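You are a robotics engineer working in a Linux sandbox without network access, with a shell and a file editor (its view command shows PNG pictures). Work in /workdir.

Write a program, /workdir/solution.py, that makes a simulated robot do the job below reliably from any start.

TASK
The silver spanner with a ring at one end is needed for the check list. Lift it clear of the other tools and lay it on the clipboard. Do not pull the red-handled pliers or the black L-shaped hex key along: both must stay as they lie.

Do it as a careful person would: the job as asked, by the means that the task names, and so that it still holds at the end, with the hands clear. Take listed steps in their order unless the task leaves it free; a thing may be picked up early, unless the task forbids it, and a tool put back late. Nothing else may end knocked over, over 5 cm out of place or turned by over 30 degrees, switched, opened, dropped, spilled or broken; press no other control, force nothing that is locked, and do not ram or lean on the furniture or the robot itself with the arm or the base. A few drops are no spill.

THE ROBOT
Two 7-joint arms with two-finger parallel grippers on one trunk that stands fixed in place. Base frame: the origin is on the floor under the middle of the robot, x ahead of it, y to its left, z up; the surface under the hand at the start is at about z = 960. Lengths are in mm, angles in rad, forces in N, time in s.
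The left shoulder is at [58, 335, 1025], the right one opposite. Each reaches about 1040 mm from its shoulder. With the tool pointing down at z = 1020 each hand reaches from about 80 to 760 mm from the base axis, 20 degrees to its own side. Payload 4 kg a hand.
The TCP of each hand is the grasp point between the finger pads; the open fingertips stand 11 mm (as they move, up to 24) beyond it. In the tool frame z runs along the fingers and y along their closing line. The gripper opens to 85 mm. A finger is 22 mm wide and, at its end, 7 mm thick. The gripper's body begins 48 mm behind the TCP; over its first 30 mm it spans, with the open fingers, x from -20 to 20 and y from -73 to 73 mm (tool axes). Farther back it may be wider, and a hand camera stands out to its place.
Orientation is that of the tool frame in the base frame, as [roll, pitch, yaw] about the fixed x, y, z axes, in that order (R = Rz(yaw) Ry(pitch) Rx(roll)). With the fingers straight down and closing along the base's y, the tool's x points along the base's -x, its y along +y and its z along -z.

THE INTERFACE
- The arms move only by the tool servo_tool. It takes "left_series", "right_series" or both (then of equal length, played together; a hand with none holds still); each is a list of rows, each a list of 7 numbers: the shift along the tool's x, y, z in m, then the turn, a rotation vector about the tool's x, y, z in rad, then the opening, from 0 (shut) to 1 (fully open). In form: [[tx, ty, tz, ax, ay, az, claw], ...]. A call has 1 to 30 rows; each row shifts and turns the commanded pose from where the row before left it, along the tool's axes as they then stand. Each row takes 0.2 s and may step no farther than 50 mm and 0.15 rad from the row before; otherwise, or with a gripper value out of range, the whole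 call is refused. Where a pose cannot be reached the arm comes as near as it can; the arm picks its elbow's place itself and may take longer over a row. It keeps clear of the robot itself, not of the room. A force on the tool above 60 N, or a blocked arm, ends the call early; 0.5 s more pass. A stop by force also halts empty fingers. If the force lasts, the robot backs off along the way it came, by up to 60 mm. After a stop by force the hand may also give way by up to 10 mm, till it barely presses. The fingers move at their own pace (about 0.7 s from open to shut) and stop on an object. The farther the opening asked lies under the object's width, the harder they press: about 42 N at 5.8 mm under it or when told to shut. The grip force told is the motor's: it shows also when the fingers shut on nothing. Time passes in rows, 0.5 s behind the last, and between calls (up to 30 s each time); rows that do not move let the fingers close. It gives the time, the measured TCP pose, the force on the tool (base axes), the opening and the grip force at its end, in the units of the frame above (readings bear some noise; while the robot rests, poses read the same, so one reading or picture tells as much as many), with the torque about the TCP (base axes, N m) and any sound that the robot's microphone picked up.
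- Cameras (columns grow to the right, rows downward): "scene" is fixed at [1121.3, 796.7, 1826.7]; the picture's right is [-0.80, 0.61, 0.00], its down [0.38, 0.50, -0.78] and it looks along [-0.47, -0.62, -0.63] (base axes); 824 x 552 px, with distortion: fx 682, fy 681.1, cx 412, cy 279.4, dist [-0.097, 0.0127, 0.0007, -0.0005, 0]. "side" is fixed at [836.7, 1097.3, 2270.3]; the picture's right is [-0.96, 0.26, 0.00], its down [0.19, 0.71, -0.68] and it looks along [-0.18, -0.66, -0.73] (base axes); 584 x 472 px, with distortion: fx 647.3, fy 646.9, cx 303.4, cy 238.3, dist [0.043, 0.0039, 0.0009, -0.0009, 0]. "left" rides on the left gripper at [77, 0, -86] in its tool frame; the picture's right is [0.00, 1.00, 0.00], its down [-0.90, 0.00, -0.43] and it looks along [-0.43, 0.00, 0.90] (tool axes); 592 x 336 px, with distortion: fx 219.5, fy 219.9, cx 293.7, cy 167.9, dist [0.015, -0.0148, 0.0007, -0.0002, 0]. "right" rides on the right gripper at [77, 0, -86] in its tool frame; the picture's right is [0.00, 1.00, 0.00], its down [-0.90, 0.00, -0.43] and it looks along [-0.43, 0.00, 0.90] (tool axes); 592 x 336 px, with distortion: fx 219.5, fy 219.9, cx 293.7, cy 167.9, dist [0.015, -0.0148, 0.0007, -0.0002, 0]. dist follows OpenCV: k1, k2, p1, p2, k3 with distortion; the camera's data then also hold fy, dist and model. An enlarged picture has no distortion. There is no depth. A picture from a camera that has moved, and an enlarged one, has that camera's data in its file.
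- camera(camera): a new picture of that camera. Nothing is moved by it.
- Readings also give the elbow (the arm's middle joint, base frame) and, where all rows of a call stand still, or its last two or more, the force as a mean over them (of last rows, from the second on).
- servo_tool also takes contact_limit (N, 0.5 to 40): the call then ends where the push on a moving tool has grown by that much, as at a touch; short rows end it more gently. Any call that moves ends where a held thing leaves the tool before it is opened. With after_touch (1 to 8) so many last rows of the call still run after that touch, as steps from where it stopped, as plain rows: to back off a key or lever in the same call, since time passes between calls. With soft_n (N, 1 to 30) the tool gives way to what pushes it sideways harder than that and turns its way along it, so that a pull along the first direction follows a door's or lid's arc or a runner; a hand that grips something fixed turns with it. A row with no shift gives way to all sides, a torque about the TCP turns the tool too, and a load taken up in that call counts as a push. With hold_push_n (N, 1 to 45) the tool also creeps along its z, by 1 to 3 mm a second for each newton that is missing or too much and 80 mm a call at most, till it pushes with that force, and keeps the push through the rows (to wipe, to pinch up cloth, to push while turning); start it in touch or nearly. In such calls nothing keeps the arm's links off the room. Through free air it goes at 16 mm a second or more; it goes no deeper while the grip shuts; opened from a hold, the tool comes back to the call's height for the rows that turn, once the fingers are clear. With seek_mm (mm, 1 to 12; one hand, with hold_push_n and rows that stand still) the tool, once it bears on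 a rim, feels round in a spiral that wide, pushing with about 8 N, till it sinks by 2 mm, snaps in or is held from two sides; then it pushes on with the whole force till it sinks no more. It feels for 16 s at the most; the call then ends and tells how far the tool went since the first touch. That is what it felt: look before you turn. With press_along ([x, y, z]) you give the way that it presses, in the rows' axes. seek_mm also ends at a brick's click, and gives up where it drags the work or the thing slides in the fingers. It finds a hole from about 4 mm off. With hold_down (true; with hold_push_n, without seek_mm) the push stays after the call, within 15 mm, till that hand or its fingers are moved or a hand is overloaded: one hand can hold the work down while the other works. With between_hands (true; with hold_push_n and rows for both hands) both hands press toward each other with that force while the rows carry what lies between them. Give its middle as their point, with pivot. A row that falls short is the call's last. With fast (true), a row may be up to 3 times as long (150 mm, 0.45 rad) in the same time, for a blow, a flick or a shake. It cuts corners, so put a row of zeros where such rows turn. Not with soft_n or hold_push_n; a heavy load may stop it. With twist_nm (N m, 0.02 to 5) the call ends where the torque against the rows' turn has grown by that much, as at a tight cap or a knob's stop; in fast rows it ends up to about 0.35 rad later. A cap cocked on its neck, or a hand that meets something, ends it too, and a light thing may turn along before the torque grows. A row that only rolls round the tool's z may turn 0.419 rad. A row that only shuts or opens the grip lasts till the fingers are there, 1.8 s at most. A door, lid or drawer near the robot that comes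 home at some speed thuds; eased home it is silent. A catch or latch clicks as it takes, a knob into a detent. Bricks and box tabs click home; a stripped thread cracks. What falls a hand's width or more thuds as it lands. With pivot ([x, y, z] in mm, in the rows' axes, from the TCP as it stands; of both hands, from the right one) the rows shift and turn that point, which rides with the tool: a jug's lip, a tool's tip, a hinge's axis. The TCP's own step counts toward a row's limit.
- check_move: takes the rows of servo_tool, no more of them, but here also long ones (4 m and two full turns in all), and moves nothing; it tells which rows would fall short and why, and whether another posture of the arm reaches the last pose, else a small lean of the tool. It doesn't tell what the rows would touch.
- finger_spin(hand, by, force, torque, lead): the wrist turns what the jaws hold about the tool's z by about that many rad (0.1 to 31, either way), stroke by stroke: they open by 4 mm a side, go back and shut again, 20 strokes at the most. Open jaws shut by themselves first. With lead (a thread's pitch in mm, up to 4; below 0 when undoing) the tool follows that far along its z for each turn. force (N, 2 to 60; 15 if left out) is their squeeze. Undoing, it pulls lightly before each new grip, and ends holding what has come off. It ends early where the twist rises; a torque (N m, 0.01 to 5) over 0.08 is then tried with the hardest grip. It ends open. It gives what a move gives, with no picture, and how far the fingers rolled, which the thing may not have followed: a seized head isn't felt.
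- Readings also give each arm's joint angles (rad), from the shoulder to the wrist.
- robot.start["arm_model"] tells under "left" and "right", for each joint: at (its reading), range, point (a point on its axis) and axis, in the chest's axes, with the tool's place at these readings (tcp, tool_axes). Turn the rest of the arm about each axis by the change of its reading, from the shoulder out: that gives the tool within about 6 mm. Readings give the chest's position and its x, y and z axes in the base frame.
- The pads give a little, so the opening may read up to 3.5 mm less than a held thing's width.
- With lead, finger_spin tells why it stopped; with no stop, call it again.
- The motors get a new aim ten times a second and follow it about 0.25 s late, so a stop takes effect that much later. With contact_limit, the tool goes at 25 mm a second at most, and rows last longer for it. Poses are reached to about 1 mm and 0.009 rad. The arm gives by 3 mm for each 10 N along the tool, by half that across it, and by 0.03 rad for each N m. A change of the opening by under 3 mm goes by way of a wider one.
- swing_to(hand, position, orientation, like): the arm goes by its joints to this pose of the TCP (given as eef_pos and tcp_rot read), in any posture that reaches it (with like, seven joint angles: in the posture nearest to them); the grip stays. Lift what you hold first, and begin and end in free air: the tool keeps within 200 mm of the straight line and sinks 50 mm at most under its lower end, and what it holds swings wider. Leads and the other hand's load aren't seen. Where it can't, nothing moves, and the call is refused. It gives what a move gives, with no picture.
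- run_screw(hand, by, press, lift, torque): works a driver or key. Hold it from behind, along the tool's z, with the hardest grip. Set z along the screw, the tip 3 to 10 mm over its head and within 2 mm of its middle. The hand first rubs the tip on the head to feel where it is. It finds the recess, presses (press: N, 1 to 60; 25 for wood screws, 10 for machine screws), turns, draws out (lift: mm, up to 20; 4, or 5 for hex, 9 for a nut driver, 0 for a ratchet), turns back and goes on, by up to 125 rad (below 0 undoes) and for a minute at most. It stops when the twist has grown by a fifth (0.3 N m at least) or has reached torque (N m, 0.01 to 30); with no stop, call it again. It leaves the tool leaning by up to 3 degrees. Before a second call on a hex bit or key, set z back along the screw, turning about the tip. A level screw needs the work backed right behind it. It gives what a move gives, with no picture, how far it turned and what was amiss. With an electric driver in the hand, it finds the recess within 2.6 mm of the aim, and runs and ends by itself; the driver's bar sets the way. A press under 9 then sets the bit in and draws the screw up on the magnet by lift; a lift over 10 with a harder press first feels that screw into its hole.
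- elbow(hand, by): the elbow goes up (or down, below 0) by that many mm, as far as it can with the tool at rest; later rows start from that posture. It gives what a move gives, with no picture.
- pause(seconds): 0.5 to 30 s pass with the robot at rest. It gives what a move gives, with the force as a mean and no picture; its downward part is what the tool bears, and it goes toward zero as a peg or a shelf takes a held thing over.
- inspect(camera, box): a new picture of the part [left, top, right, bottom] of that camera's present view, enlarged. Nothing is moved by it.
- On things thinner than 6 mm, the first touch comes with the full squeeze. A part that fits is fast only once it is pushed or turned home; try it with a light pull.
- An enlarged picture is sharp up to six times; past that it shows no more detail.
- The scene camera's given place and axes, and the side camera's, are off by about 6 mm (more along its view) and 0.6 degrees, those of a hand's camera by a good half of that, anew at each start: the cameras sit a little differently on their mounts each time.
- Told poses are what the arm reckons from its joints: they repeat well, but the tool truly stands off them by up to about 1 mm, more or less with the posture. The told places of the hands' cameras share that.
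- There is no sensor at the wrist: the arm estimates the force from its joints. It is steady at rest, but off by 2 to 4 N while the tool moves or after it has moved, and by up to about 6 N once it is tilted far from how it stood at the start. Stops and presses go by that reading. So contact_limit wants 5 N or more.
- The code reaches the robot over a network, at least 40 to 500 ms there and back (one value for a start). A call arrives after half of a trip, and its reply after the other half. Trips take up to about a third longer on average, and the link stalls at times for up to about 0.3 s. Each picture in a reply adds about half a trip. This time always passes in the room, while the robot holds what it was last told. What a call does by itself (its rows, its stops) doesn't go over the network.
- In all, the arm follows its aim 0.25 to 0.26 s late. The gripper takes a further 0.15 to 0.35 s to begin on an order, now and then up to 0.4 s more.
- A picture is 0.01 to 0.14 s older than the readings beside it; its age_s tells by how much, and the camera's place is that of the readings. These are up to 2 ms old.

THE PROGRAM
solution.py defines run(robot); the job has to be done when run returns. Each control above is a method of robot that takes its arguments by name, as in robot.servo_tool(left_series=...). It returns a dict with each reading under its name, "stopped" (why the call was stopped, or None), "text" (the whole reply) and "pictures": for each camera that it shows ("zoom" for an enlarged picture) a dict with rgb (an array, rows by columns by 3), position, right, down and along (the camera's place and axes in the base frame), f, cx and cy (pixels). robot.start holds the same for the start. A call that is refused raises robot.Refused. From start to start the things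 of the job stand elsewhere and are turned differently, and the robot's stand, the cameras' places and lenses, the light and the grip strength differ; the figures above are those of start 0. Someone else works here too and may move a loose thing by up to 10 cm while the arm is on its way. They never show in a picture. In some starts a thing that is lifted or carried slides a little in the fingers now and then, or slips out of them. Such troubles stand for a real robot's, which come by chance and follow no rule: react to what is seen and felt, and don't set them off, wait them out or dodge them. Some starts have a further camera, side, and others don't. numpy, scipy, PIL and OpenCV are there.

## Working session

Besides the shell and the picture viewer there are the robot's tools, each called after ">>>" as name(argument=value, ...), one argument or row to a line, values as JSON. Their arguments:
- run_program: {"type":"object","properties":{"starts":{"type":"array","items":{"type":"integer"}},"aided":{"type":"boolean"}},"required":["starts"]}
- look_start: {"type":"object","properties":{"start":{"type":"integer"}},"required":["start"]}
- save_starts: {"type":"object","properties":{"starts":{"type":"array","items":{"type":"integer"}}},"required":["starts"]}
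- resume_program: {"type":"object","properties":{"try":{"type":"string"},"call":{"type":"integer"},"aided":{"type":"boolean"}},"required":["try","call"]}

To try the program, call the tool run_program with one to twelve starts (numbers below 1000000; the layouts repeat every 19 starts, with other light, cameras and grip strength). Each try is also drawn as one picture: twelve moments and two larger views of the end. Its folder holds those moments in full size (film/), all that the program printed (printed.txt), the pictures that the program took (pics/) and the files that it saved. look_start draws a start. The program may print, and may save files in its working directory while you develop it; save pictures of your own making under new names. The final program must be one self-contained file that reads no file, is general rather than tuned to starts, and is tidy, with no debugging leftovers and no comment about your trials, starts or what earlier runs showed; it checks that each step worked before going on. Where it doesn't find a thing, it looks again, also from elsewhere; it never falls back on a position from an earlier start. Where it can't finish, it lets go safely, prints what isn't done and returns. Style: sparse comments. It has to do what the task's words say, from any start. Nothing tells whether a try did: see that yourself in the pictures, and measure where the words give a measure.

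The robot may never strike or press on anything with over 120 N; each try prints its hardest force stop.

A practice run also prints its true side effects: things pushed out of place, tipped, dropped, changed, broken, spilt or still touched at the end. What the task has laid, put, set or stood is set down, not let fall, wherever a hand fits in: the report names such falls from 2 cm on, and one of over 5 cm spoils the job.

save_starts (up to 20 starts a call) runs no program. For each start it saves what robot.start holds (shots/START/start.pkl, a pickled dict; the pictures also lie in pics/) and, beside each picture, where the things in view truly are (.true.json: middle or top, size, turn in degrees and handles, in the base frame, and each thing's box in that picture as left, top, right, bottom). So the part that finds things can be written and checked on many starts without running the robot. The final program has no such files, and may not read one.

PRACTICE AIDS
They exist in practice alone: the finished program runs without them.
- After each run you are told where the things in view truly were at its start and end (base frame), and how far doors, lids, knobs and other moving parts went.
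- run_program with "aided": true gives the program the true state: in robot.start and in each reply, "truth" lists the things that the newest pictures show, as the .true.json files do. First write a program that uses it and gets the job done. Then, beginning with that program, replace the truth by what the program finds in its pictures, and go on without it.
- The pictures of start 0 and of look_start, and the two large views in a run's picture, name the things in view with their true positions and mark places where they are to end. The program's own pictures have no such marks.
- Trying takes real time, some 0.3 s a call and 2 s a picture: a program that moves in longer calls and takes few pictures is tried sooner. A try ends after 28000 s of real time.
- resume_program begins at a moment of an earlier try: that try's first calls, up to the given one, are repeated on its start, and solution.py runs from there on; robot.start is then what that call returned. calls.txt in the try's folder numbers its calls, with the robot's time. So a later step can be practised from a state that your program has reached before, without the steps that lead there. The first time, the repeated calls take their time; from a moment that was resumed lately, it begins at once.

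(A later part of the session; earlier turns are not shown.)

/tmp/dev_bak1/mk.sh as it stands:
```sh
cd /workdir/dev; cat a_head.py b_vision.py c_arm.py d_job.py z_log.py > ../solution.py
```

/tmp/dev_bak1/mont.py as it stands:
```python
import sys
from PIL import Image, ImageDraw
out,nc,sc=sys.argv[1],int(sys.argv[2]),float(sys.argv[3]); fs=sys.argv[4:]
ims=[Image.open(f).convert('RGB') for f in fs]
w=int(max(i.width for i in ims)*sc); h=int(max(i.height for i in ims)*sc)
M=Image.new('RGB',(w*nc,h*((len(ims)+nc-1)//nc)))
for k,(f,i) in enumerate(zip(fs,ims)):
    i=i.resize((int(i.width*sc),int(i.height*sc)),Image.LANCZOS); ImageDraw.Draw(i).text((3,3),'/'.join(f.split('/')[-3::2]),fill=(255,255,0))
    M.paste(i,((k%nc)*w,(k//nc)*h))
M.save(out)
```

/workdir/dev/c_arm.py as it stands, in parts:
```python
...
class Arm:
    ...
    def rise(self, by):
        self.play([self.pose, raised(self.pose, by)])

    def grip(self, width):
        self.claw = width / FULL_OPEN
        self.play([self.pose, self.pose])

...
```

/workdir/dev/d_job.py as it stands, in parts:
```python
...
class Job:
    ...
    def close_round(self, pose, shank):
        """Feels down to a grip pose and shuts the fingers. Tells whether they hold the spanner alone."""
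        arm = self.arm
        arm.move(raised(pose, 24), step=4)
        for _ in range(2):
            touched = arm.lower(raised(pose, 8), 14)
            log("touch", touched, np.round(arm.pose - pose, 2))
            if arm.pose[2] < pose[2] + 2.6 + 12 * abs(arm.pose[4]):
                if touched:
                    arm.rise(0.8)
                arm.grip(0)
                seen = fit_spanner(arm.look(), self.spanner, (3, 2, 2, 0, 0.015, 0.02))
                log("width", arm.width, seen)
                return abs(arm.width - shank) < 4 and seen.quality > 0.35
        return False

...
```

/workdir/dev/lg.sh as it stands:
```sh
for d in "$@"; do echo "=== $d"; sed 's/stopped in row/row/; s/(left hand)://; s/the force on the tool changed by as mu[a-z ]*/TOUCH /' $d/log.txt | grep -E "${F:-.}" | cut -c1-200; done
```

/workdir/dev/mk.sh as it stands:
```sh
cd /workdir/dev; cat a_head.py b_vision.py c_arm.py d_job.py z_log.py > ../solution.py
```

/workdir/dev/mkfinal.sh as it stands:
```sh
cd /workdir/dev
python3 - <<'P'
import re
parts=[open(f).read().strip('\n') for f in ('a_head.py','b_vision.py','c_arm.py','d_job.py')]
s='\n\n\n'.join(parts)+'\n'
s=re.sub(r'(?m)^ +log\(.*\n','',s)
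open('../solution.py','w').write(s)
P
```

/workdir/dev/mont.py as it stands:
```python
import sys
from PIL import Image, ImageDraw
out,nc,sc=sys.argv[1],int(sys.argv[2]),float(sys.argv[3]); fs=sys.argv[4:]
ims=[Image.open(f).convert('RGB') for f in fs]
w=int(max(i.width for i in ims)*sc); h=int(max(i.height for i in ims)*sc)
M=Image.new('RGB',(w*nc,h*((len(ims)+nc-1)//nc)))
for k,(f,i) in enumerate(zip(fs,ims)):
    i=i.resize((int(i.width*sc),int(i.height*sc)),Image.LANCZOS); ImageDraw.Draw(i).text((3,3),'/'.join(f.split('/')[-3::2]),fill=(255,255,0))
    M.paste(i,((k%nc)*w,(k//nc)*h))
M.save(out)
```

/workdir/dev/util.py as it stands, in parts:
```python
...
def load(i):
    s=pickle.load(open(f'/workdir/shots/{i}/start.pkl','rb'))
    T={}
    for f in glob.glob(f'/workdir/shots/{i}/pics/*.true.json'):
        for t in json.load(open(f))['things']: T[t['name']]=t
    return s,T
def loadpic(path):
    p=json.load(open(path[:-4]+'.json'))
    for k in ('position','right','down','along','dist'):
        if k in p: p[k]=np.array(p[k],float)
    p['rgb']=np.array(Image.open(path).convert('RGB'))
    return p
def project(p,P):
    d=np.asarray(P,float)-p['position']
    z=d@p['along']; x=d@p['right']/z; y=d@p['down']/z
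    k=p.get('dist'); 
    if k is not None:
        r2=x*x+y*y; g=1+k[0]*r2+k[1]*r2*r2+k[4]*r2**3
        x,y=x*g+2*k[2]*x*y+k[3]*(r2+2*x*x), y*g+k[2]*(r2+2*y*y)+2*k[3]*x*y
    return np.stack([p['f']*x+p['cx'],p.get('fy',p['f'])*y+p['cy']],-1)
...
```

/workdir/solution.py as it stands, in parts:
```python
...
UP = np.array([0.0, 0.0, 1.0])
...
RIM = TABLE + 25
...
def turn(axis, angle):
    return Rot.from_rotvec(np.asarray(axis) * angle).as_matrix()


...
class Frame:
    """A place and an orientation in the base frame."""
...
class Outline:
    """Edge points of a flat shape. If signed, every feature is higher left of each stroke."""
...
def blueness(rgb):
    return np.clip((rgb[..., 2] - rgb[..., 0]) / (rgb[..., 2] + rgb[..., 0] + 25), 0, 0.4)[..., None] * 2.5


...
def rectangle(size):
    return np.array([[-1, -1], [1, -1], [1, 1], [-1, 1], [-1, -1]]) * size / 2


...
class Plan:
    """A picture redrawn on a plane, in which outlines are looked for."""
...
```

View /tmp/m.png

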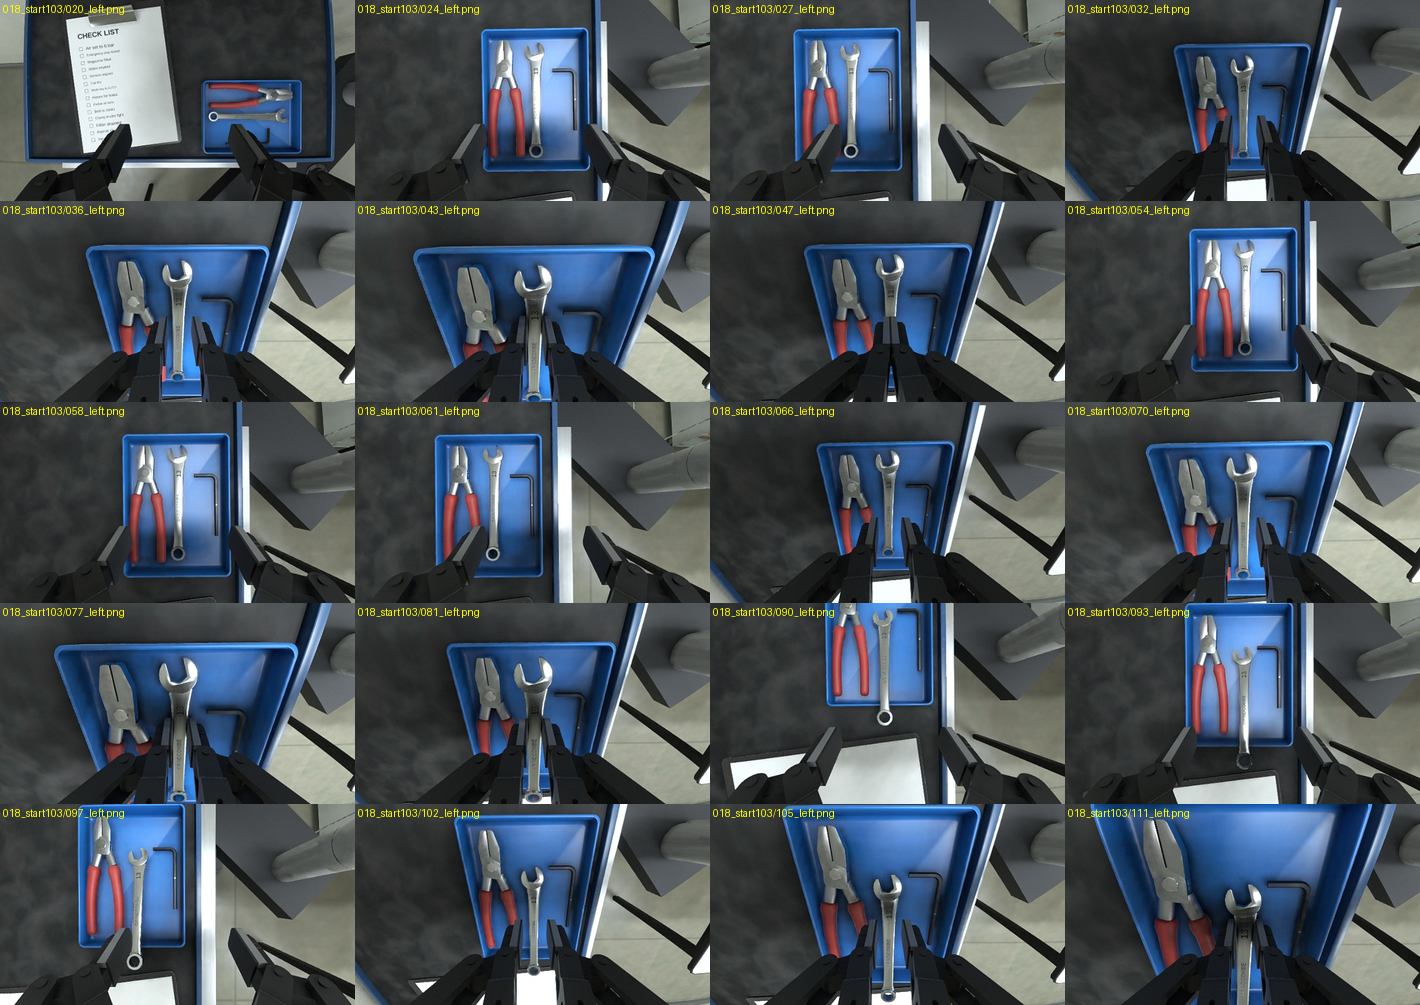

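```bash
cd /workdir/dev && cat > t17.py <<'E'
import sys,glob
from util import *
exec(open('../solution.py').read())
run,x,y,yaw=sys.argv[1],*map(float,sys.argv[2:5])
O=Outline([(rectangle(np.array([220,165.])),1)],4,blueness)
for f in sorted(glob.glob(f'../runs/{run}/pics/*_left.png')):
    p=loadpic(f)
    g=Frame([x,y,RIM-1],turn(UP,np.radians(yaw)))
    col,row,ok=project(p,g.p[None])
    if not ok[0]: continue
    pl=Plan(p,g,(150,120),0.7)
    b=blueness(pl.rgb)[...,0]
    v=pl.seen>0
    ys=np.arange(-120,120,0.7); xs=np.arange(-150,150,0.7)
    res=[]
    sel=(xs>-20)&(xs<90)
    prof=(b*v)[:,sel].sum(1)/np.maximum(v[:,sel].sum(1),1)
    on=np.flatnonzero((prof>0.55)&(np.abs(ys)<100))
    d=np.diff(cv2.GaussianBlur(prof[:,None].astype(np.float32),(0,0),1)[:,0])
    lo=(ys[:-1]>-100)&(ys[:-1]<-65); hi=(ys[:-1]>65)&(ys[:-1]<100)
    print(f[-12:],'cam',np.round(p['position']),'edges',round(ys[:-1][lo][d[lo].argmax()],1),round(ys[:-1][hi][d[hi].argmin()],1))
E
python3 t17.py 018_start103 403 92 -135; awk '{printf "%s:%s:%s ",$1,$2,substr($4,1,3)}' ../runs/018_start103/calls.txt
```

```text
000_left.png cam [ 272.  298. 1300.] edges -87.8 77.4
004_left.png cam [ 350.  298. 1284.] edges -79.4 85.1
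009_left.png cam [ 535.  173. 1260.] edges -78.7 79.5
014_left.png cam [ 641.  241. 1190.] edges -92.7 78.8
020_left.png cam [ 535.  172. 1260.] edges -78.7 79.5
024_left.png cam [ 404.   90. 1175.] edges -82.2 75.3
027_left.png cam [ 362.  133. 1175.] edges -80.1 76.7
032_left.png cam [ 324.   16. 1143.] edges -82.2 75.3
036_left.png cam [ 325.   16. 1104.] edges -89.2 76.0
043_left.png cam [ 326.   17. 1075.] edges -87.1 77.4
047_left.png cam [ 326.   16. 1115.] edges -89.2 76.0
054_left.png cam [ 402.   92. 1174.] edges -82.2 75.3
058_left.png cam [ 398.   91. 1174.] edges -82.2 75.3
061_left.png cam [ 356.  133. 1175.] edges -80.1 76.7
066_left.png cam [ 326.   20. 1144.] edges -82.2 75.3
070_left.png cam [ 325.   21. 1103.] edges -89.2 76.0
077_left.png cam [ 327.   20. 1076.] edges -87.1 77.4
081_left.png cam [ 327.   21. 1115.] edges -89.2 76.0
090_left.png cam [ 462.  167. 1175.] edges -81.5 76.0
093_left.png cam [ 425.  124. 1174.] edges -82.2 75.3
097_left.png cam [ 383.  166. 1174.] edges -80.1 77.4
102_left.png cam [ 343.   41. 1148.] edges -82.2 75.3
105_left.png cam [ 342.   41. 1108.] edges -89.9 76.0
111_left.png cam [ 344.   40. 1074.] edges -87.1 80.9
114_left.png cam [ 343.   40. 1111.] edges -79.4 79.5
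1:7.5:swi 2:8.6:pau 3:8.7:cam 4:13.4:ser 5:16.6:ser 6:17.7:pau 7:17.8:cam 8:20.4:ser 9:22.2:ser 10:23.3:pau 11:23.4:cam 12:25.1:ser 13:25.2:cam 14:25.4:cam 15:27.3:ser 16:28.4:pau 17:28.5:cam 18:33.9:ser 19:35.0:pau 20:35.0:cam 21:37.6:ser 22:38.7:pau 23:38.8:cam 24:41.6:ser 25:43.1:ser 26:44.2:pau 27:44.3:cam 28:45.9:ser 29:47.0:pau 30:47.1:cam 31:48.2:ser 32:52.9:ser 33:53.7:ser 34:54.9:ser 35:56.0:pau 36:56.2:cam 37:58.1:ser 38:59.2:pau 39:59.3:cam 40:60.5:ser 41:61.5:ser 42:63.1:ser 43:65.0:ser 44:66.1:pau 45:66.2:cam 46:68.2:ser 47:69.3:pau 48:69.4:cam 49:71.8:ser 50:72.9:pau 51:73.0:cam 52:75.8:ser 53:77.2:ser 54:78.4:pau 55:78.5:cam 56:80.3:ser 57:81.5:pau 58:81.5:cam 59:82.6:ser 60:87.1:ser 61:88.0:ser 62:89.2:ser 63:90.3:pau 64:90.4:cam 65:92.3:ser 66:93.4:pau 67:93.5:cam 68:96.3:ser 69:97.5:ser 70:98.5:ser 71:100.3:ser 72:102.1:ser 73:103.2:pau 74:103.2:cam 75:105.7:ser 76:106.8:pau 77:106.9:cam 78:109.4:ser 79:110.5:pau 80:110.5:cam 81:113.3:ser 82:114.7:ser 83:115.8:pau 84:115.9:cam 85:117.8:ser 86:118.9:pau 87:119.0:cam 88:120.2:ser 89:125.2:ser 90:126.4:ser 91:127.7:pau 92:127.8:cam 93:129.7:ser 94:130.8:pau 95:130.8:cam 96:136.5:ser 97:137.7:pau 98:137.7:cam 99:138.0:cam 100:138.1:cam 101:139.9:ser 102:141.0:pau 103:141.1:cam 104:141.4:cam 105:141.6:cam 106:144.8:ser 107:149.2:ser 108:150.0:ser 109:151.5:ser 110:153.3:ser 111:154.9:ser 112:156.9:ser 113:158.1:pau 114:158.2:cam 115:166.3:ser 
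```

```bash
cd /workdir && python3 - <<'E'
from PIL import Image
d='runs/018_start103/pics/'
M=Image.new('RGB',(1440,1008))
for k,n in enumerate(['093','105','111','114']):
    im=Image.open(d+n+'_left.png').convert('RGB').crop((56,0,536,336)).resize((720,504),Image.LANCZOS)
    M.paste(im,((k%2)*720,(k//2)*504))
M.save('/tmp/m.png')
import json,numpy as np
for n in ['102','105','111','114']:
    j=json.load(open(d+n+'_left.json')); print(n,{k:(np.round(v,3).tolist() if k in('position','right','down','along') else v) for k,v in j.items() if k in('position','right','along')})
E
ls runs/018_start103/film
```

```text
102 {'position': [343.3, 40.7, 1148.3], 'right': [-0.704, 0.71, 0.006], 'along': [0.299, 0.304, -0.904]}
105 {'position': [342.5, 41.1, 1108.2], 'right': [-0.71, 0.704, -0.001], 'along': [0.303, 0.303, -0.904]}
111 {'position': [343.7, 40.1, 1074.2], 'right': [-0.71, 0.705, 0.001], 'along': [0.303, 0.306, -0.903]}
114 {'position': [343.3, 40.1, 1111.3], 'right': [-0.71, 0.705, -0.0], 'along': [0.302, 0.304, -0.903]}
00_0s.png
01_13s.png
02_34s.png
03_47s.png
04_58s.png
05_76s.png
06_87s.png
07_103s.png
08_116s.png
09_137s.png
10_149s.png
11_166s.png
```

View /tmp/m.png

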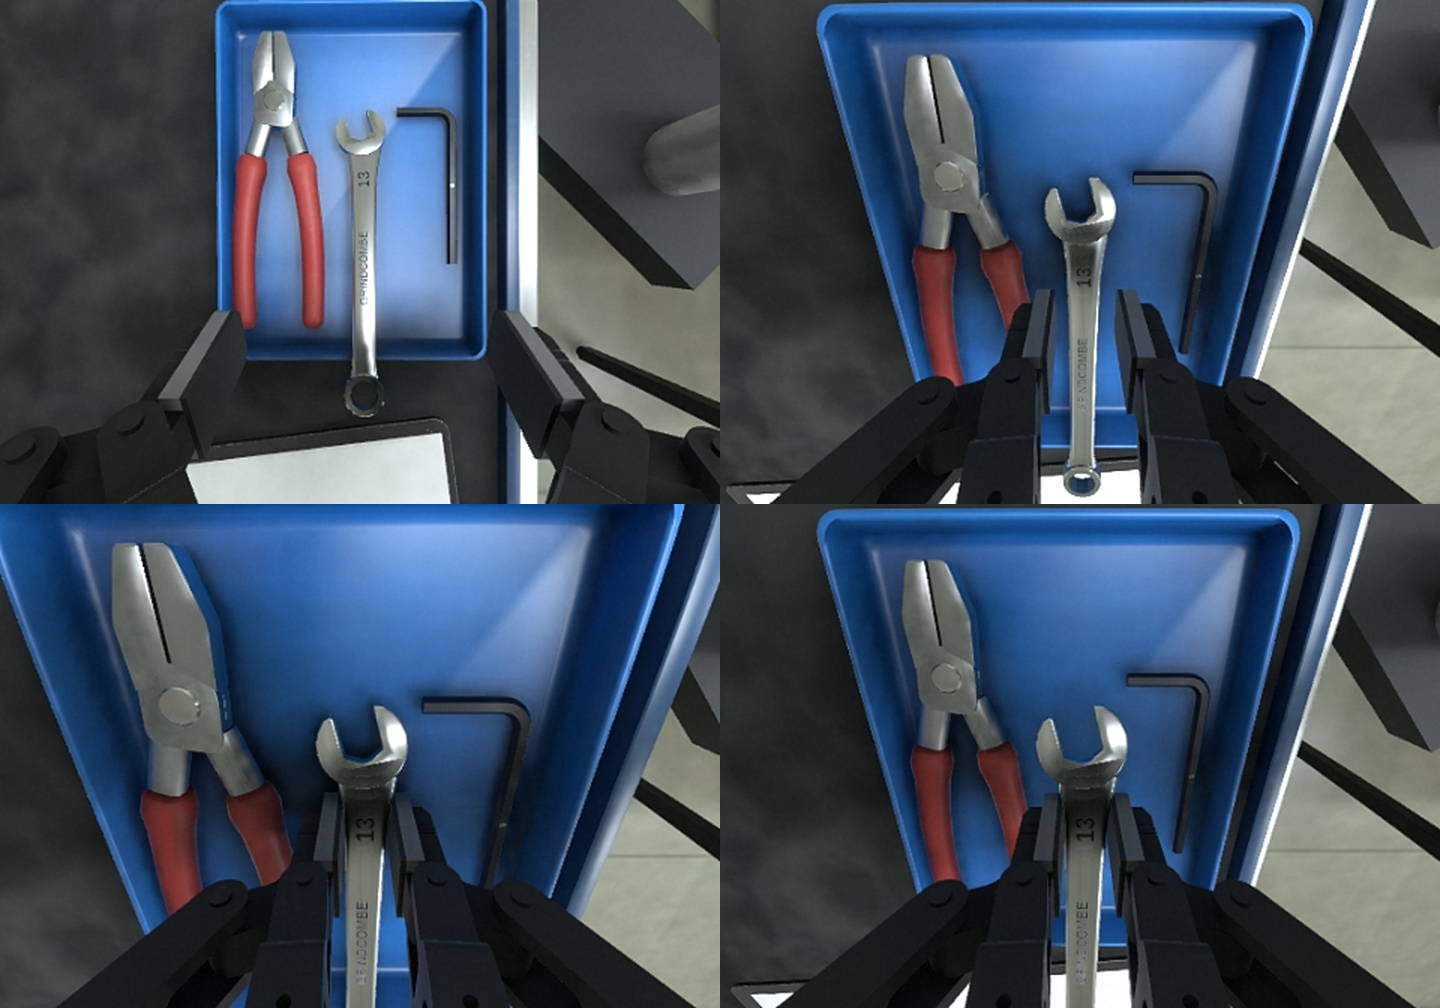

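```bash
cd /workdir && python3 - <<'E'
p='dev/d_job.py'
s=open(p).read()
old='''                if touched:
                    arm.rise(0.8)
                arm.grip(0)
'''
new='''                # Fingers that bear on the tray, even too lightly to be felt, would drag it as they shut.
                arm.rise(0.8 if touched else 3.5)
                arm.grip(0)
'''
assert old in s
open(p,'w').write(s.replace(old,new))
E
sh dev/mk.sh; python3 dev/mont.py /tmp/m.png 5 0.48 $(ls runs/018_start106/pics/*_left.png | sed -n 5,34p)
```

```text
(no output)
```

View /tmp/m.png

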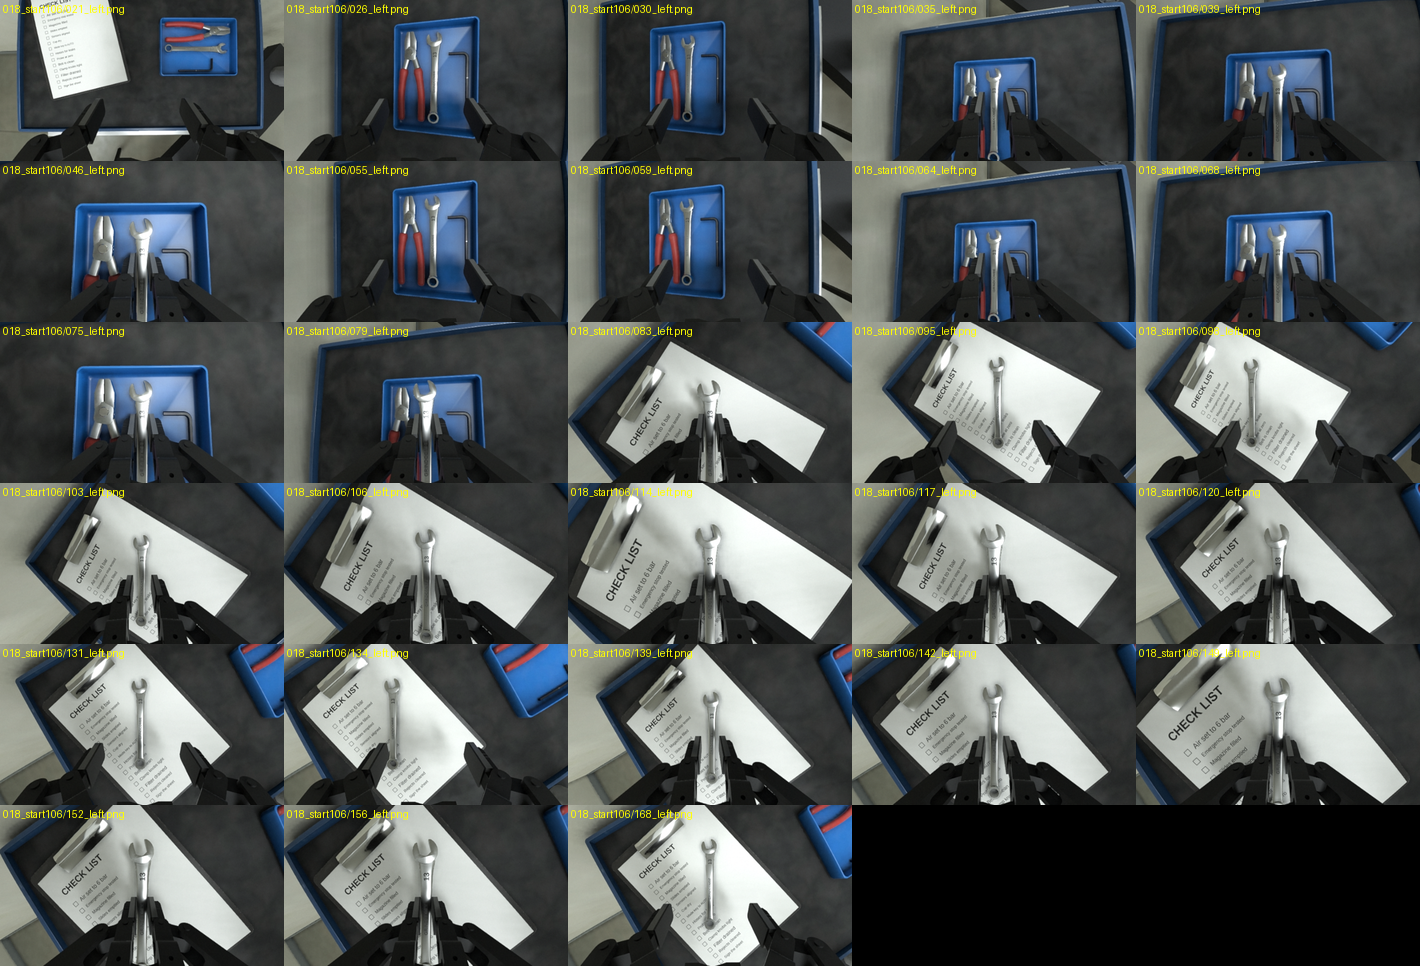

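>>> run_program(
  starts=[103,102,13,18,19,21,30,106],
)

```text
start 103: the program ran to its end; ended at 94 s after 59 calls; force stops 0; side effects: none; picture: runs/019_start103/film.png
truly, at the start (base frame, mm): spanner middle [403.0, 92.0, 968.0], turned -135.0 degrees; clipboard middle [658.0, 226.0, 969.0], turned -128.0 degrees; pliers middle [428.0, 65.0, 972.0], turned -135.0 degrees; hex key middle [371.0, 124.0, 966.0], turned -135.0 degrees; blue carry tray middle [403.0, 92.0, 972.0], turned -135.0 degrees; green parts bin middle [575.0, -94.0, 1413.0], turned -135.0 degrees; top tool cabinet drawer middle [531.0, 176.0, 872.0], slid to 0.0 (shut 0.0, open 375.0); second tool cabinet drawer middle [531.0, 176.0, 779.0], slid to 0.0 (shut 0.0, open 375.0); black parts bin middle [730.0, 62.0, 1413.0], turned -135.0 degrees
truly, at the end (base frame, mm): spanner middle [663.0, 238.0, 968.0], turned -135.0 degrees; clipboard middle [658.0, 226.0, 969.0], turned -128.0 degrees; pliers middle [428.0, 65.0, 972.0], turned -135.0 degrees; hex key middle [371.0, 124.0, 966.0], turned -135.0 degrees; blue carry tray middle [403.0, 92.0, 972.0], turned -135.0 degrees; top tool cabinet drawer middle [531.0, 176.0, 872.0], slid to 0.0 (shut 0.0, open 375.0)
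truly, parts that move: top tool cabinet drawer slides from 0 (shut) to 375 (open) mm: 0 at the start, 0 to 0 on the way, 0 at the end; second tool cabinet drawer slides from 0 (shut) to 375 (open) mm: 0 at the start, 0 to 0 on the way, 0 at the end; third tool cabinet drawer slides from 0 (shut) to 375 (open) mm: 0 at the start, 0 to 0 on the way, 0 at the end; fourth tool cabinet drawer slides from 0 (shut) to 375 (open) mm: 0 at the start, 0 to 0 on the way, 0 at the end
The spanner lies on the clipboard.

start 102: the program ran to its end; ended at 105 s after 54 calls; force stops 0; side effects: none; picture: runs/019_start102/film.png
truly, at the start (base frame, mm): spanner middle [428.0, 61.0, 968.0], turned -135.0 degrees; clipboard middle [671.0, 272.0, 969.0], turned 140.0 degrees; pliers middle [454.0, 34.0, 972.0], turned -135.0 degrees; hex key middle [397.0, 93.0, 966.0], turned -135.0 degrees; blue carry tray middle [429.0, 61.0, 972.0], turned -135.0 degrees; push-in hose coupling middle [573.0, -62.0, 1368.0], turned 130.0 degrees; green parts bin middle [610.0, -59.0, 1413.0], turned -135.0 degrees; top tool cabinet drawer middle [567.0, 211.0, 872.0], slid to 0.0 (shut 0.0, open 375.0); blue barrel cap middle [731.0, 99.0, 1369.0], turned 135.0 degrees; blue barrel cap middle [770.0, 61.0, 1369.0], turned 135.0 degrees
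truly, at the end (base frame, mm): spanner middle [675.0, 275.0, 968.0], turned -135.0 degrees; clipboard middle [671.0, 272.0, 969.0], turned 140.0 degrees; pliers middle [454.0, 34.0, 972.0], turned -135.0 degrees; hex key middle [397.0, 93.0, 966.0], turned -135.0 degrees; blue carry tray middle [429.0, 61.0, 972.0], turned -135.0 degrees; top tool cabinet drawer middle [567.0, 211.0, 872.0], slid to 0.0 (shut 0.0, open 375.0); push-in hose coupling middle [573.0, -62.0, 1368.0], turned 130.0 degrees
truly, parts that move: top tool cabinet drawer slides from 0 (shut) to 375 (open) mm: 0 at the start, 0 to 0 on the way, 0 at the end; second tool cabinet drawer slides from 0 (shut) to 375 (open) mm: 0 at the start, 0 to 0 on the way, 0 at the end; third tool cabinet drawer slides from 0 (shut) to 375 (open) mm: 0 at the start, 0 to 0 on the way, 0 at the end; fourth tool cabinet drawer slides from 0 (shut) to 375 (open) mm: 0 at the start, 0 to 0 on the way, 0 at the end
The spanner lies on the clipboard.

start 13: the program ran to its end; ended at 163 s after 82 calls; force stops 0; side effects: none; picture: runs/019_start13/film.png
truly, at the start (base frame, mm): spanner middle [486.0, 8.0, 968.0], turned -135.0 degrees; clipboard middle [654.0, 207.0, 969.0], turned 40.0 degrees; pliers middle [512.0, -18.0, 972.0], turned -135.0 degrees; hex key middle [455.0, 40.0, 966.0], turned -135.0 degrees; blue carry tray middle [487.0, 8.0, 972.0], turned -135.0 degrees; green parts bin middle [575.0, -94.0, 1413.0], turned -135.0 degrees; top tool cabinet drawer middle [531.0, 176.0, 872.0], slid to 0.0 (shut 0.0, open 375.0); second tool cabinet drawer middle [531.0, 176.0, 779.0], slid to 0.0 (shut 0.0, open 375.0); black parts bin middle [730.0, 62.0, 1413.0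], turned -135.0 degrees
truly, at the end (base frame, mm): spanner middle [660.0, 203.0, 968.0], turned -120.0 degrees; clipboard middle [654.0, 207.0, 969.0], turned 40.0 degrees; pliers middle [512.0, -18.0, 972.0], turned -135.0 degrees; hex key middle [455.0, 40.0, 966.0], turned -135.0 degrees; top tool cabinet drawer middle [531.0, 176.0, 872.0], slid to 0.0 (shut 0.0, open 375.0); blue carry tray middle [487.0, 8.0, 972.0], turned -135.0 degrees; green parts bin middle [575.0, -94.0, 1413.0], turned -135.0 degrees; second tool cabinet drawer middle [531.0, 176.0, 779.0], slid to 0.0 (shut 0.0, open 375.0)
truly, parts that move: top tool cabinet drawer slides from 0 (shut) to 375 (open) mm: 0 at the start, 0 to 0 on the way, 0 at the end; second tool cabinet drawer slides from 0 (shut) to 375 (open) mm: 0 at the start, 0 to 0 on the way, 0 at the end; third tool cabinet drawer slides from 0 (shut) to 375 (open) mm: 0 at the start, 0 to 0 on the way, 0 at the end; fourth tool cabinet drawer slides from 0 (shut) to 375 (open) mm: 0 at the start, 0 to 0 on the way, 0 at the end
Trying again: the spanner slipped out of the fingers.
The spanner lies on the clipboard.

start 18: the program ran to its end; ended at 106 s after 55 calls; force stops 0; side effects: none; picture: runs/019_start18/film.png
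truly, at the start (base frame, mm): spanner middle [376.0, 8.0, 968.0], turned -135.0 degrees; clipboard middle [689.0, 232.0, 969.0], turned 135.0 degrees; pliers middle [402.0, -18.0, 972.0], turned -135.0 degrees; hex key middle [344.0, 40.0, 966.0], turned -135.0 degrees; blue carry tray middle [376.0, 8.0, 972.0], turned -135.0 degrees; top tool cabinet drawer middle [531.0, 176.0, 872.0], slid to 0.0 (shut 0.0, open 375.0); green parts bin middle [575.0, -94.0, 1413.0], turned -135.0 degrees; second tool cabinet drawer middle [531.0, 176.0, 779.0], slid to 0.0 (shut 0.0, open 375.0)
truly, at the end (base frame, mm): spanner middle [693.0, 250.0, 968.0], turned -150.0 degrees; clipboard middle [689.0, 232.0, 969.0], turned 135.0 degrees; pliers middle [402.0, -18.0, 972.0], turned -135.0 degrees; hex key middle [344.0, 40.0, 966.0], turned -135.0 degrees; blue carry tray middle [376.0, 8.0, 972.0], turned -135.0 degrees; top tool cabinet drawer middle [531.0, 176.0, 872.0], slid to 0.0 (shut 0.0, open 375.0); second tool cabinet drawer middle [531.0, 176.0, 779.0], slid to 0.0 (shut 0.0, open 375.0); green parts bin middle [575.0, -94.0, 1413.0], turned -135.0 degrees
truly, parts that move: top tool cabinet drawer slides from 0 (shut) to 375 (open) mm: 0 at the start, 0 to 0 on the way, 0 at the end; second tool cabinet drawer slides from 0 (shut) to 375 (open) mm: 0 at the start, 0 to 0 on the way, 0 at the end; third tool cabinet drawer slides from 0 (shut) to 375 (open) mm: 0 at the start, 0 to 0 on the way, 0 at the end
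The spanner lies on the clipboard.

start 19: the program ran to its end; ended at 122 s after 77 calls; force stops 0; side effects: none; picture: runs/019_start19/film.png
truly, at the start (base frame, mm): spanner middle [473.0, 22.0, 968.0], turned -135.0 degrees; clipboard middle [675.0, 154.0, 969.0], turned -133.0 degrees; pliers middle [499.0, -5.0, 972.0], turned -135.0 degrees; hex key middle [441.0, 54.0, 966.0], turned -135.0 degrees; blue carry tray middle [473.0, 22.0, 972.0], turned -135.0 degrees; top tool cabinet drawer middle [531.0, 176.0, 872.0], slid to 0.0 (shut 0.0, open 375.0); green parts bin middle [575.0, -94.0, 1413.0], turned -135.0 degrees; second tool cabinet drawer middle [531.0, 176.0, 779.0], slid to 0.0 (shut 0.0, open 375.0)
truly, at the end (base frame, mm): spanner middle [669.0, 157.0, 968.0], turned -105.0 degrees; clipboard middle [675.0, 154.0, 969.0], turned -133.0 degrees; pliers middle [499.0, -5.0, 972.0], turned -135.0 degrees; hex key middle [441.0, 54.0, 966.0], turned -135.0 degrees; blue carry tray middle [473.0, 22.0, 972.0], turned -135.0 degrees; top tool cabinet drawer middle [531.0, 176.0, 872.0], slid to 0.0 (shut 0.0, open 375.0); second tool cabinet drawer middle [531.0, 176.0, 779.0], slid to 0.0 (shut 0.0, open 375.0); green parts bin middle [575.0, -94.0, 1413.0], turned -135.0 degrees; black parts bin middle [730.0, 62.0, 1413.0], turned -135.0 degrees
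truly, parts that move: top tool cabinet drawer slides from 0 (shut) to 375 (open) mm: 0 at the start, 0 to 0 on the way, 0 at the end; second tool cabinet drawer slides from 0 (shut) to 375 (open) mm: 0 at the start, 0 to 0 on the way, 0 at the end; third tool cabinet drawer slides from 0 (shut) to 375 (open) mm: 0 at the start, 0 to 0 on the way, 0 at the end; fourth tool cabinet drawer slides from 0 (shut) to 375 (open) mm: 0 at the start, 0 to 0 on the way, 0 at the end
Trying again: stopped in row 6 (left hand): the held thing left the tool; the commanded pose is now the measured one.
The spanner lies on the clipboard.

start 21: the program ran to its end; ended at 93 s after 54 calls; force stops 0; side effects: none; picture: runs/019_start21/film.png
truly, at the start (base frame, mm): spanner middle [487.0, 8.0, 968.0], turned -135.0 degrees; clipboard middle [734.0, 235.0, 969.0], turned 33.0 degrees; pliers middle [513.0, -19.0, 972.0], turned -135.0 degrees; hex key middle [455.0, 40.0, 966.0], turned -135.0 degrees; blue carry tray middle [488.0, 8.0, 972.0], turned -135.0 degrees; green parts bin middle [575.0, -94.0, 1413.0], turned -135.0 degrees; top tool cabinet drawer middle [531.0, 176.0, 872.0], slid to 0.0 (shut 0.0, open 375.0); blue barrel cap middle [696.0, 63.0, 1369.0], turned 135.0 degrees; second tool cabinet drawer middle [531.0, 176.0, 779.0], slid to 0.0 (shut 0.0, open 375.0); blue barrel cap middle [734.0, 25.0, 1369.0], turned 135.0 degrees
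truly, at the end (base frame, mm): spanner middle [732.0, 236.0, 968.0], turned -90.0 degrees; clipboard middle [734.0, 235.0, 969.0], turned 33.0 degrees; pliers middle [513.0, -19.0, 972.0], turned -135.0 degrees; hex key middle [455.0, 40.0, 966.0], turned -135.0 degrees; blue carry tray middle [488.0, 8.0, 972.0], turned -135.0 degrees; top tool cabinet drawer middle [531.0, 176.0, 872.0], slid to 0.0 (shut 0.0, open 375.0); blue barrel cap middle [696.0, 63.0, 1369.0], turned 135.0 degrees; second tool cabinet drawer middle [531.0, 176.0, 779.0], slid to 0.0 (shut 0.0, open 375.0); green parts bin middle [575.0, -94.0, 1413.0], turned -135.0 degrees
truly, parts that move: top tool cabinet drawer slides from 0 (shut) to 375 (open) mm: 0 at the start, 0 to 0 on the way, 0 at the end; second tool cabinet drawer slides from 0 (shut) to 375 (open) mm: 0 at the start, 0 to 0 on the way, 0 at the end; third tool cabinet drawer slides from 0 (shut) to 375 (open) mm: 0 at the start, 0 to 0 on the way, 0 at the end; fourth tool cabinet drawer slides from 0 (shut) to 375 (open) mm: 0 at the start, 0 to 0 on the way, 0 at the end
The spanner lies on the clipboard.

start 30: the program ran to its end; ended at 134 s after 87 calls; force stops 0; side effects: none; picture: runs/019_start30/film.png
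truly, at the start (base frame, mm): spanner middle [491.0, 4.0, 968.0], turned -135.0 degrees; clipboard middle [750.0, 206.0, 969.0], turned -122.0 degrees; pliers middle [516.0, -23.0, 972.0], turned -135.0 degrees; hex key middle [459.0, 36.0, 966.0], turned -135.0 degrees; blue carry tray middle [491.0, 4.0, 972.0], turned -135.0 degrees; top tool cabinet drawer middle [531.0, 176.0, 872.0], slid to 0.0 (shut 0.0, open 375.0); green parts bin middle [575.0, -94.0, 1413.0], turned -135.0 degrees; push-in hose coupling middle [575.0, -134.0, 1368.0], turned 130.0 degrees
truly, at the end (base frame, mm): spanner middle [763.0, 202.0, 968.0], turned -76.0 degrees; clipboard middle [750.0, 206.0, 969.0], turned -122.0 degrees; pliers middle [516.0, -23.0, 972.0], turned -135.0 degrees; hex key middle [459.0, 36.0, 966.0], turned -135.0 degrees; blue carry tray middle [491.0, 4.0, 972.0], turned -135.0 degrees; top tool cabinet drawer middle [531.0, 176.0, 872.0], slid to 0.0 (shut 0.0, open 375.0); second tool cabinet drawer middle [531.0, 176.0, 779.0], slid to 0.0 (shut 0.0, open 375.0)
truly, parts that move: top tool cabinet drawer slides from 0 (shut) to 375 (open) mm: 0 at the start, 0 to 0 on the way, 0 at the end; second tool cabinet drawer slides from 0 (shut) to 375 (open) mm: 0 at the start, 0 to 0 on the way, 0 at the end; third tool cabinet drawer slides from 0 (shut) to 375 (open) mm: 0 at the start, 0 to 0 on the way, 0 at the end; fourth tool cabinet drawer slides from 0 (shut) to 375 (open) mm: 0 at the start, 0 to 0 on the way, 0 at the end
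Trying again: stopped in row 11 (left hand): the held thing left the tool; the commanded pose is now the measured one.
The spanner lies on the clipboard.

start 106: the program ran to its end; ended at 156 s after 82 calls; force stops 0; side effects: none; picture: runs/019_start106/film.png
truly, at the start (base frame, mm): spanner middle [491.0, 4.0, 968.0], turned -135.0 degrees; clipboard middle [750.0, 206.0, 969.0], turned -122.0 degrees; pliers middle [516.0, -23.0, 972.0], turned -135.0 degrees; hex key middle [459.0, 36.0, 966.0], turned -135.0 degrees; blue carry tray middle [491.0, 4.0, 972.0], turned -135.0 degrees; green parts bin middle [575.0, -94.0, 1413.0], turned -135.0 degrees; top tool cabinet drawer middle [531.0, 176.0, 872.0], slid to 0.0 (shut 0.0, open 375.0); blue barrel cap middle [696.0, 63.0, 1369.0], turned 135.0 degrees; blue barrel cap middle [734.0, 25.0, 1369.0], turned 135.0 degrees
truly, at the end (base frame, mm): spanner middle [745.0, 215.0, 968.0], turned -89.0 degrees; clipboard middle [750.0, 206.0, 969.0], turned -122.0 degrees; pliers middle [516.0, -23.0, 972.0], turned -135.0 degrees; hex key middle [459.0, 36.0, 966.0], turned -135.0 degrees; blue carry tray middle [491.0, 4.0, 972.0], turned -135.0 degrees; top tool cabinet drawer middle [531.0, 176.0, 872.0], slid to 0.0 (shut 0.0, open 375.0); green parts bin middle [575.0, -94.0, 1413.0], turned -135.0 degrees
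truly, parts that move: top tool cabinet drawer slides from 0 (shut) to 375 (open) mm: 0 at the start, 0 to 0 on the way, 0 at the end; second tool cabinet drawer slides from 0 (shut) to 375 (open) mm: 0 at the start, 0 to 0 on the way, 0 at the end; third tool cabinet drawer slides from 0 (shut) to 375 (open) mm: 0 at the start, 0 to 0 on the way, 0 at the end; fourth tool cabinet drawer slides from 0 (shut) to 375 (open) mm: 0 at the start, 0 to 0 on the way, 0 at the end
Trying again: the spanner slipped out of the fingers.
The spanner lies on the clipboard.
```

```bash
cd /workdir && F='held|lay|sheet|down|stop|touch|stereo|check' sh dev/lg.sh runs/019_start103 runs/019_start30 | cut -c1-170; python3 - <<'E'
import glob,re,collections
Q=collections.defaultdict(list)
for f in sorted(glob.glob('runs/01[79]*/log.txt')):
    for l in open(f):
        k=l.split()[0]
        m=re.findall(r'q(-?[\d.]+) s',l)
        if m: Q[k].append((float(m[0]),f.split('/')[1]))
        if k=='fingers': Q[k].append((float(l.split()[-1]),f.split('/')[1]))
        if 'None' in l: print(f,l.strip())
for k,v in Q.items(): print(k,len(v),sorted(v)[:4])
E
```

```text
=== runs/019_start103
sheet (662.1 220.2 963.5 y52.2 p0.00 e0.40 q0.66 s0.87)
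stereo (401.0 92.6 975.2 y-135.3 p0.02 e0.52 q0.80 s0.86) (401.2 92.6 974.4 y-135.4 p0.03)
stop row 21  TOUCH 23 True 0.5 -1.4 0.9
touch True 0.23 0.26 0.5 0 -0 0
held 15.2 (401.9 93.6 1008.6 y-135.2 p0.00) (402.5 92.2 1007.0 y-135.6 p0.01 e0.32 q0.77 s0.56) (402.0 91.6 1006.5 y-135.7 p0.06 e0.33 q0.72 s0.63)
lay 640.64 198.39 965.01 -2.36 0.07 0
held 15.2 (662.4 219.4 1009.3 y-135.3 p-0.01) (664.9 218.6 1003.8 y-135.4 p0.01 e0.33 q0.72 s0.63) (665.1 218.7 1003.5 y-135.3 p0.01 e0.33 q0.73 s0.63)
sheet (662.3 239.5 963.5 y52.2 p0.00 e0.58 q0.78 s1.00)
lay 640.69 217.84 965 -2.36 0.03 0
held 15.2 (662.3 239.7 1008.2 y-135.3 p0.00) (663.6 238.8 1003.8 y-135.5 p0.04 e0.33 q0.73 s0.62) (663.0 238.3 1004.7 y-135.5 p0.05 e0.33 q0.72 s0.64)
sheet (663.0 239.4 963.5 y52.2 p0.00 e0.58 q0.78 s1.00)
stop row 20  TOUCH 38 False -0.8 -1.2 1.6
down -0.36 -0.12 0.62 -0 0.01 -0 15.2
check (651.0 228.3 963.5 y52.3 p0.00 e0.39 q0.77 s0.69)
=== runs/019_start30
sheet (745.6 209.3 963.5 y58.9 p0.00 e0.47 q0.85 s0.72)
stereo (489.9 3.9 969.5 y-135.7 p-0.01 e0.60 q0.80 s1.00) (489.7 3.9 969.8 y-135.5 p-0.02)
stop row 21  TOUCH 23 True 0.9 0.7 2.9
touch True -0.29 0.13 0.51 0 -0 -0
held 14.5 (490.3 4.7 1008.3 y-135.7 p0.00) (491.3 4.4 1009.4 y-136.2 p0.01 e0.20 q0.71 s0.38) (491.5 3.9 1005.0 y-136.7 p0.08 e0.20 q0.72 s0.39)
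lay 745.15 174.75 970.61 -1.58 0.03 0.52
stop row 11  the held thing left the tool; the commanded  30 False 1.7 1 2
stereo (527.8 45.8 979.4 y-138.8 p-0.07 e0.59 q0.79 s1.00) (525.7 44.7 980.4 y-136.8 p-0.15)
touch False 0.71 0.04 -5.96 0 -0 -0
held 13.2 (525.4 45.0 1020.8 y-135.2 p-0.15) (524.9 44.6 1020.7 y-135.0 p-0.15 e0.27 q0.75 s0.49) (523.4 43.2 1020.3 y-134.8 p-0.18 e0.27 q0.75 s0.50)
lay 745.82 216.1 971.05 -1.6 0.03 0.76
held 13.2 (745.4 209.6 1013.2 y-91.5 p0.00) (745.8 215.1 1008.8 y-91.3 p-0.03 e0.22 q0.68 s0.46) (745.5 204.1 1011.3 y-90.5 p-0.23 e0.29 q0.78 s0.51)
sheet (763.0 200.7 963.5 y58.6 p0.00 e0.36 q0.56 s1.00)
lay 760.07 212.37 972.71 -1.34 0 0.99
held 13.2 (763.2 200.3 1014.4 y-76.4 p-0.01) (763.1 200.2 1014.5 y-76.4 p-0.01 e0.31 q0.82 s0.51) (762.9 200.5 1014.6 y-76.4 p-0.00 e0.31 q0.82 s0.51)
sheet (762.0 200.2 963.5 y58.2 p0.00 e0.38 q0.58 s1.00)
stop row 20  TOUCH 38 False 1.2 -0.7 4.9
down 0.32 -0.93 0.58 0 -0 0.01 13.2
check (750.7 203.4 963.5 y58.5 p0.00 e0.33 q0.74 s0.61)
sheet 39 [(0.56, '019_start30'), (0.58, '019_start30'), (0.6, '017_start30'), (0.6, '019_start19')]
fingers 18 [(0.63, '019_start18'), (0.71, '017_start24'), (0.75, '019_start103'), (0.76, '017_start25')]
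guess 18 [(0.68, '017_start27'), (0.7, '017_start29'), (0.72, '017_start30'), (0.72, '019_start19')]
look 60 [(0.63, '017_start27'), (0.64, '017_start25'), (0.66, '019_start19'), (0.67, '017_start21')]
stereo 35 [(0.71, '017_start24'), (0.74, '017_start21'), (0.75, '017_start21'), (0.75, '017_start21')]
refit 70 [(0.56, '017_start21'), (0.59, '017_start21'), (0.6, '017_start21'), (0.61, '017_start21')]
width 29 [(0.51, '017_start29'), (0.54, '019_start13'), (0.55, '017_start30'), (0.55, '019_start13')]
held 43 [(0.59, '019_start21'), (0.61, '017_start21'), (0.62, '017_start24'), (0.62, '017_start33')]
check 18 [(0.73, '017_start28'), (0.74, '017_start30'), (0.74, '019_start30'), (0.75, '019_start106')]
```

```bash
cd /workdir && ls runs/019_start30/film; ls runs/019_start30/pics | grep -E 'scene.png|side.png' | tr '\n' ' '; python3 dev/mont.py /tmp/m.png 2 0.85 $(ls runs/019_start30/film/* | sed -n 8,11p)
```

```text
00_0s.png
01_17s.png
02_26s.png
03_43s.png
04_55s.png
05_65s.png
06_80s.png
07_92s.png
08_105s.png
09_111s.png
10_126s.png
11_134s.png
000_scene.png 000_side.png 015_scene.png 016_side.png 086_scene.png 087_side.png 091_scene.png 092_side.png 
```

View /tmp/m.png

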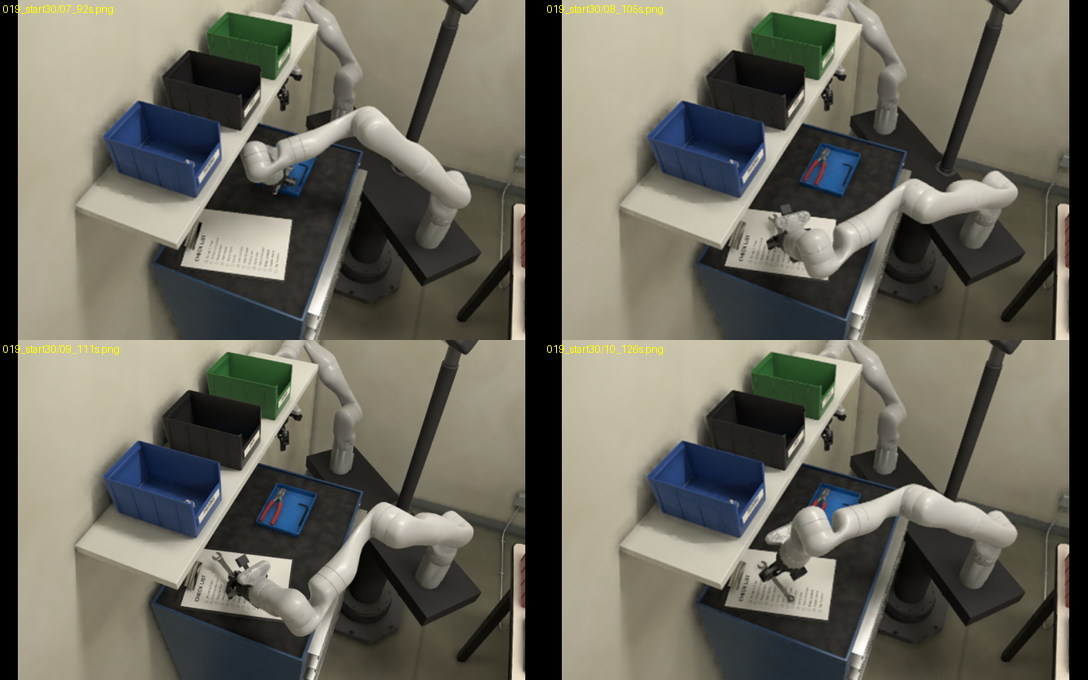

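```bash
cd /workdir && sh dev/mkfinal.sh && cp solution.py dev/final_v2.py && grep -nE "open\(|pickle|truth|[^.]log\(" solution.py; grep -n "#" solution.py; awk 'length>120' solution.py | wc -l; md5sum solution.py
```

```text
12:# Furniture and things, in mm. The cabinet's frame has x along its top and y toward its front.
17:FLOOR = TABLE + 3.5  # top of the tray's floor, and of the sheet
23:# Hand, in mm. The nearly shut fingers end TIP beyond the TCP.
32:TOUCH = 6.0  # N
84:# ---------------------------------------------------------------- vision
291:    # The tray's edges look like the cabinet's rim, so having the tray inside counts too.
359:    # Tools alongside matter less where the shank is propped up above them.
389:# ---------------------------------------------------------------- motion
390:# A pose is [x, y, z, yaw, roll, lean] of the middle of the fingertips. The camera stands out
391:# toward yaw; the hand rolls about that level line and leans away from the camera.
558:# ---------------------------------------------------------------- the job
585:        self.held = None  # the spanner's frame, seen from the fingertips
586:        self.source = None  # the pose at which it was gripped
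704:            # It still lies flat in the tray, so the excess is the camera's own error.
775:                # Fingers that bear on the tray, even too lightly to be felt, would drag it as they shut.
823:                # Leaving along its own length, the spanner never hangs over the other tools.
0
4e18f7b34da596e3b9cea0073e6206c8  solution.py
```

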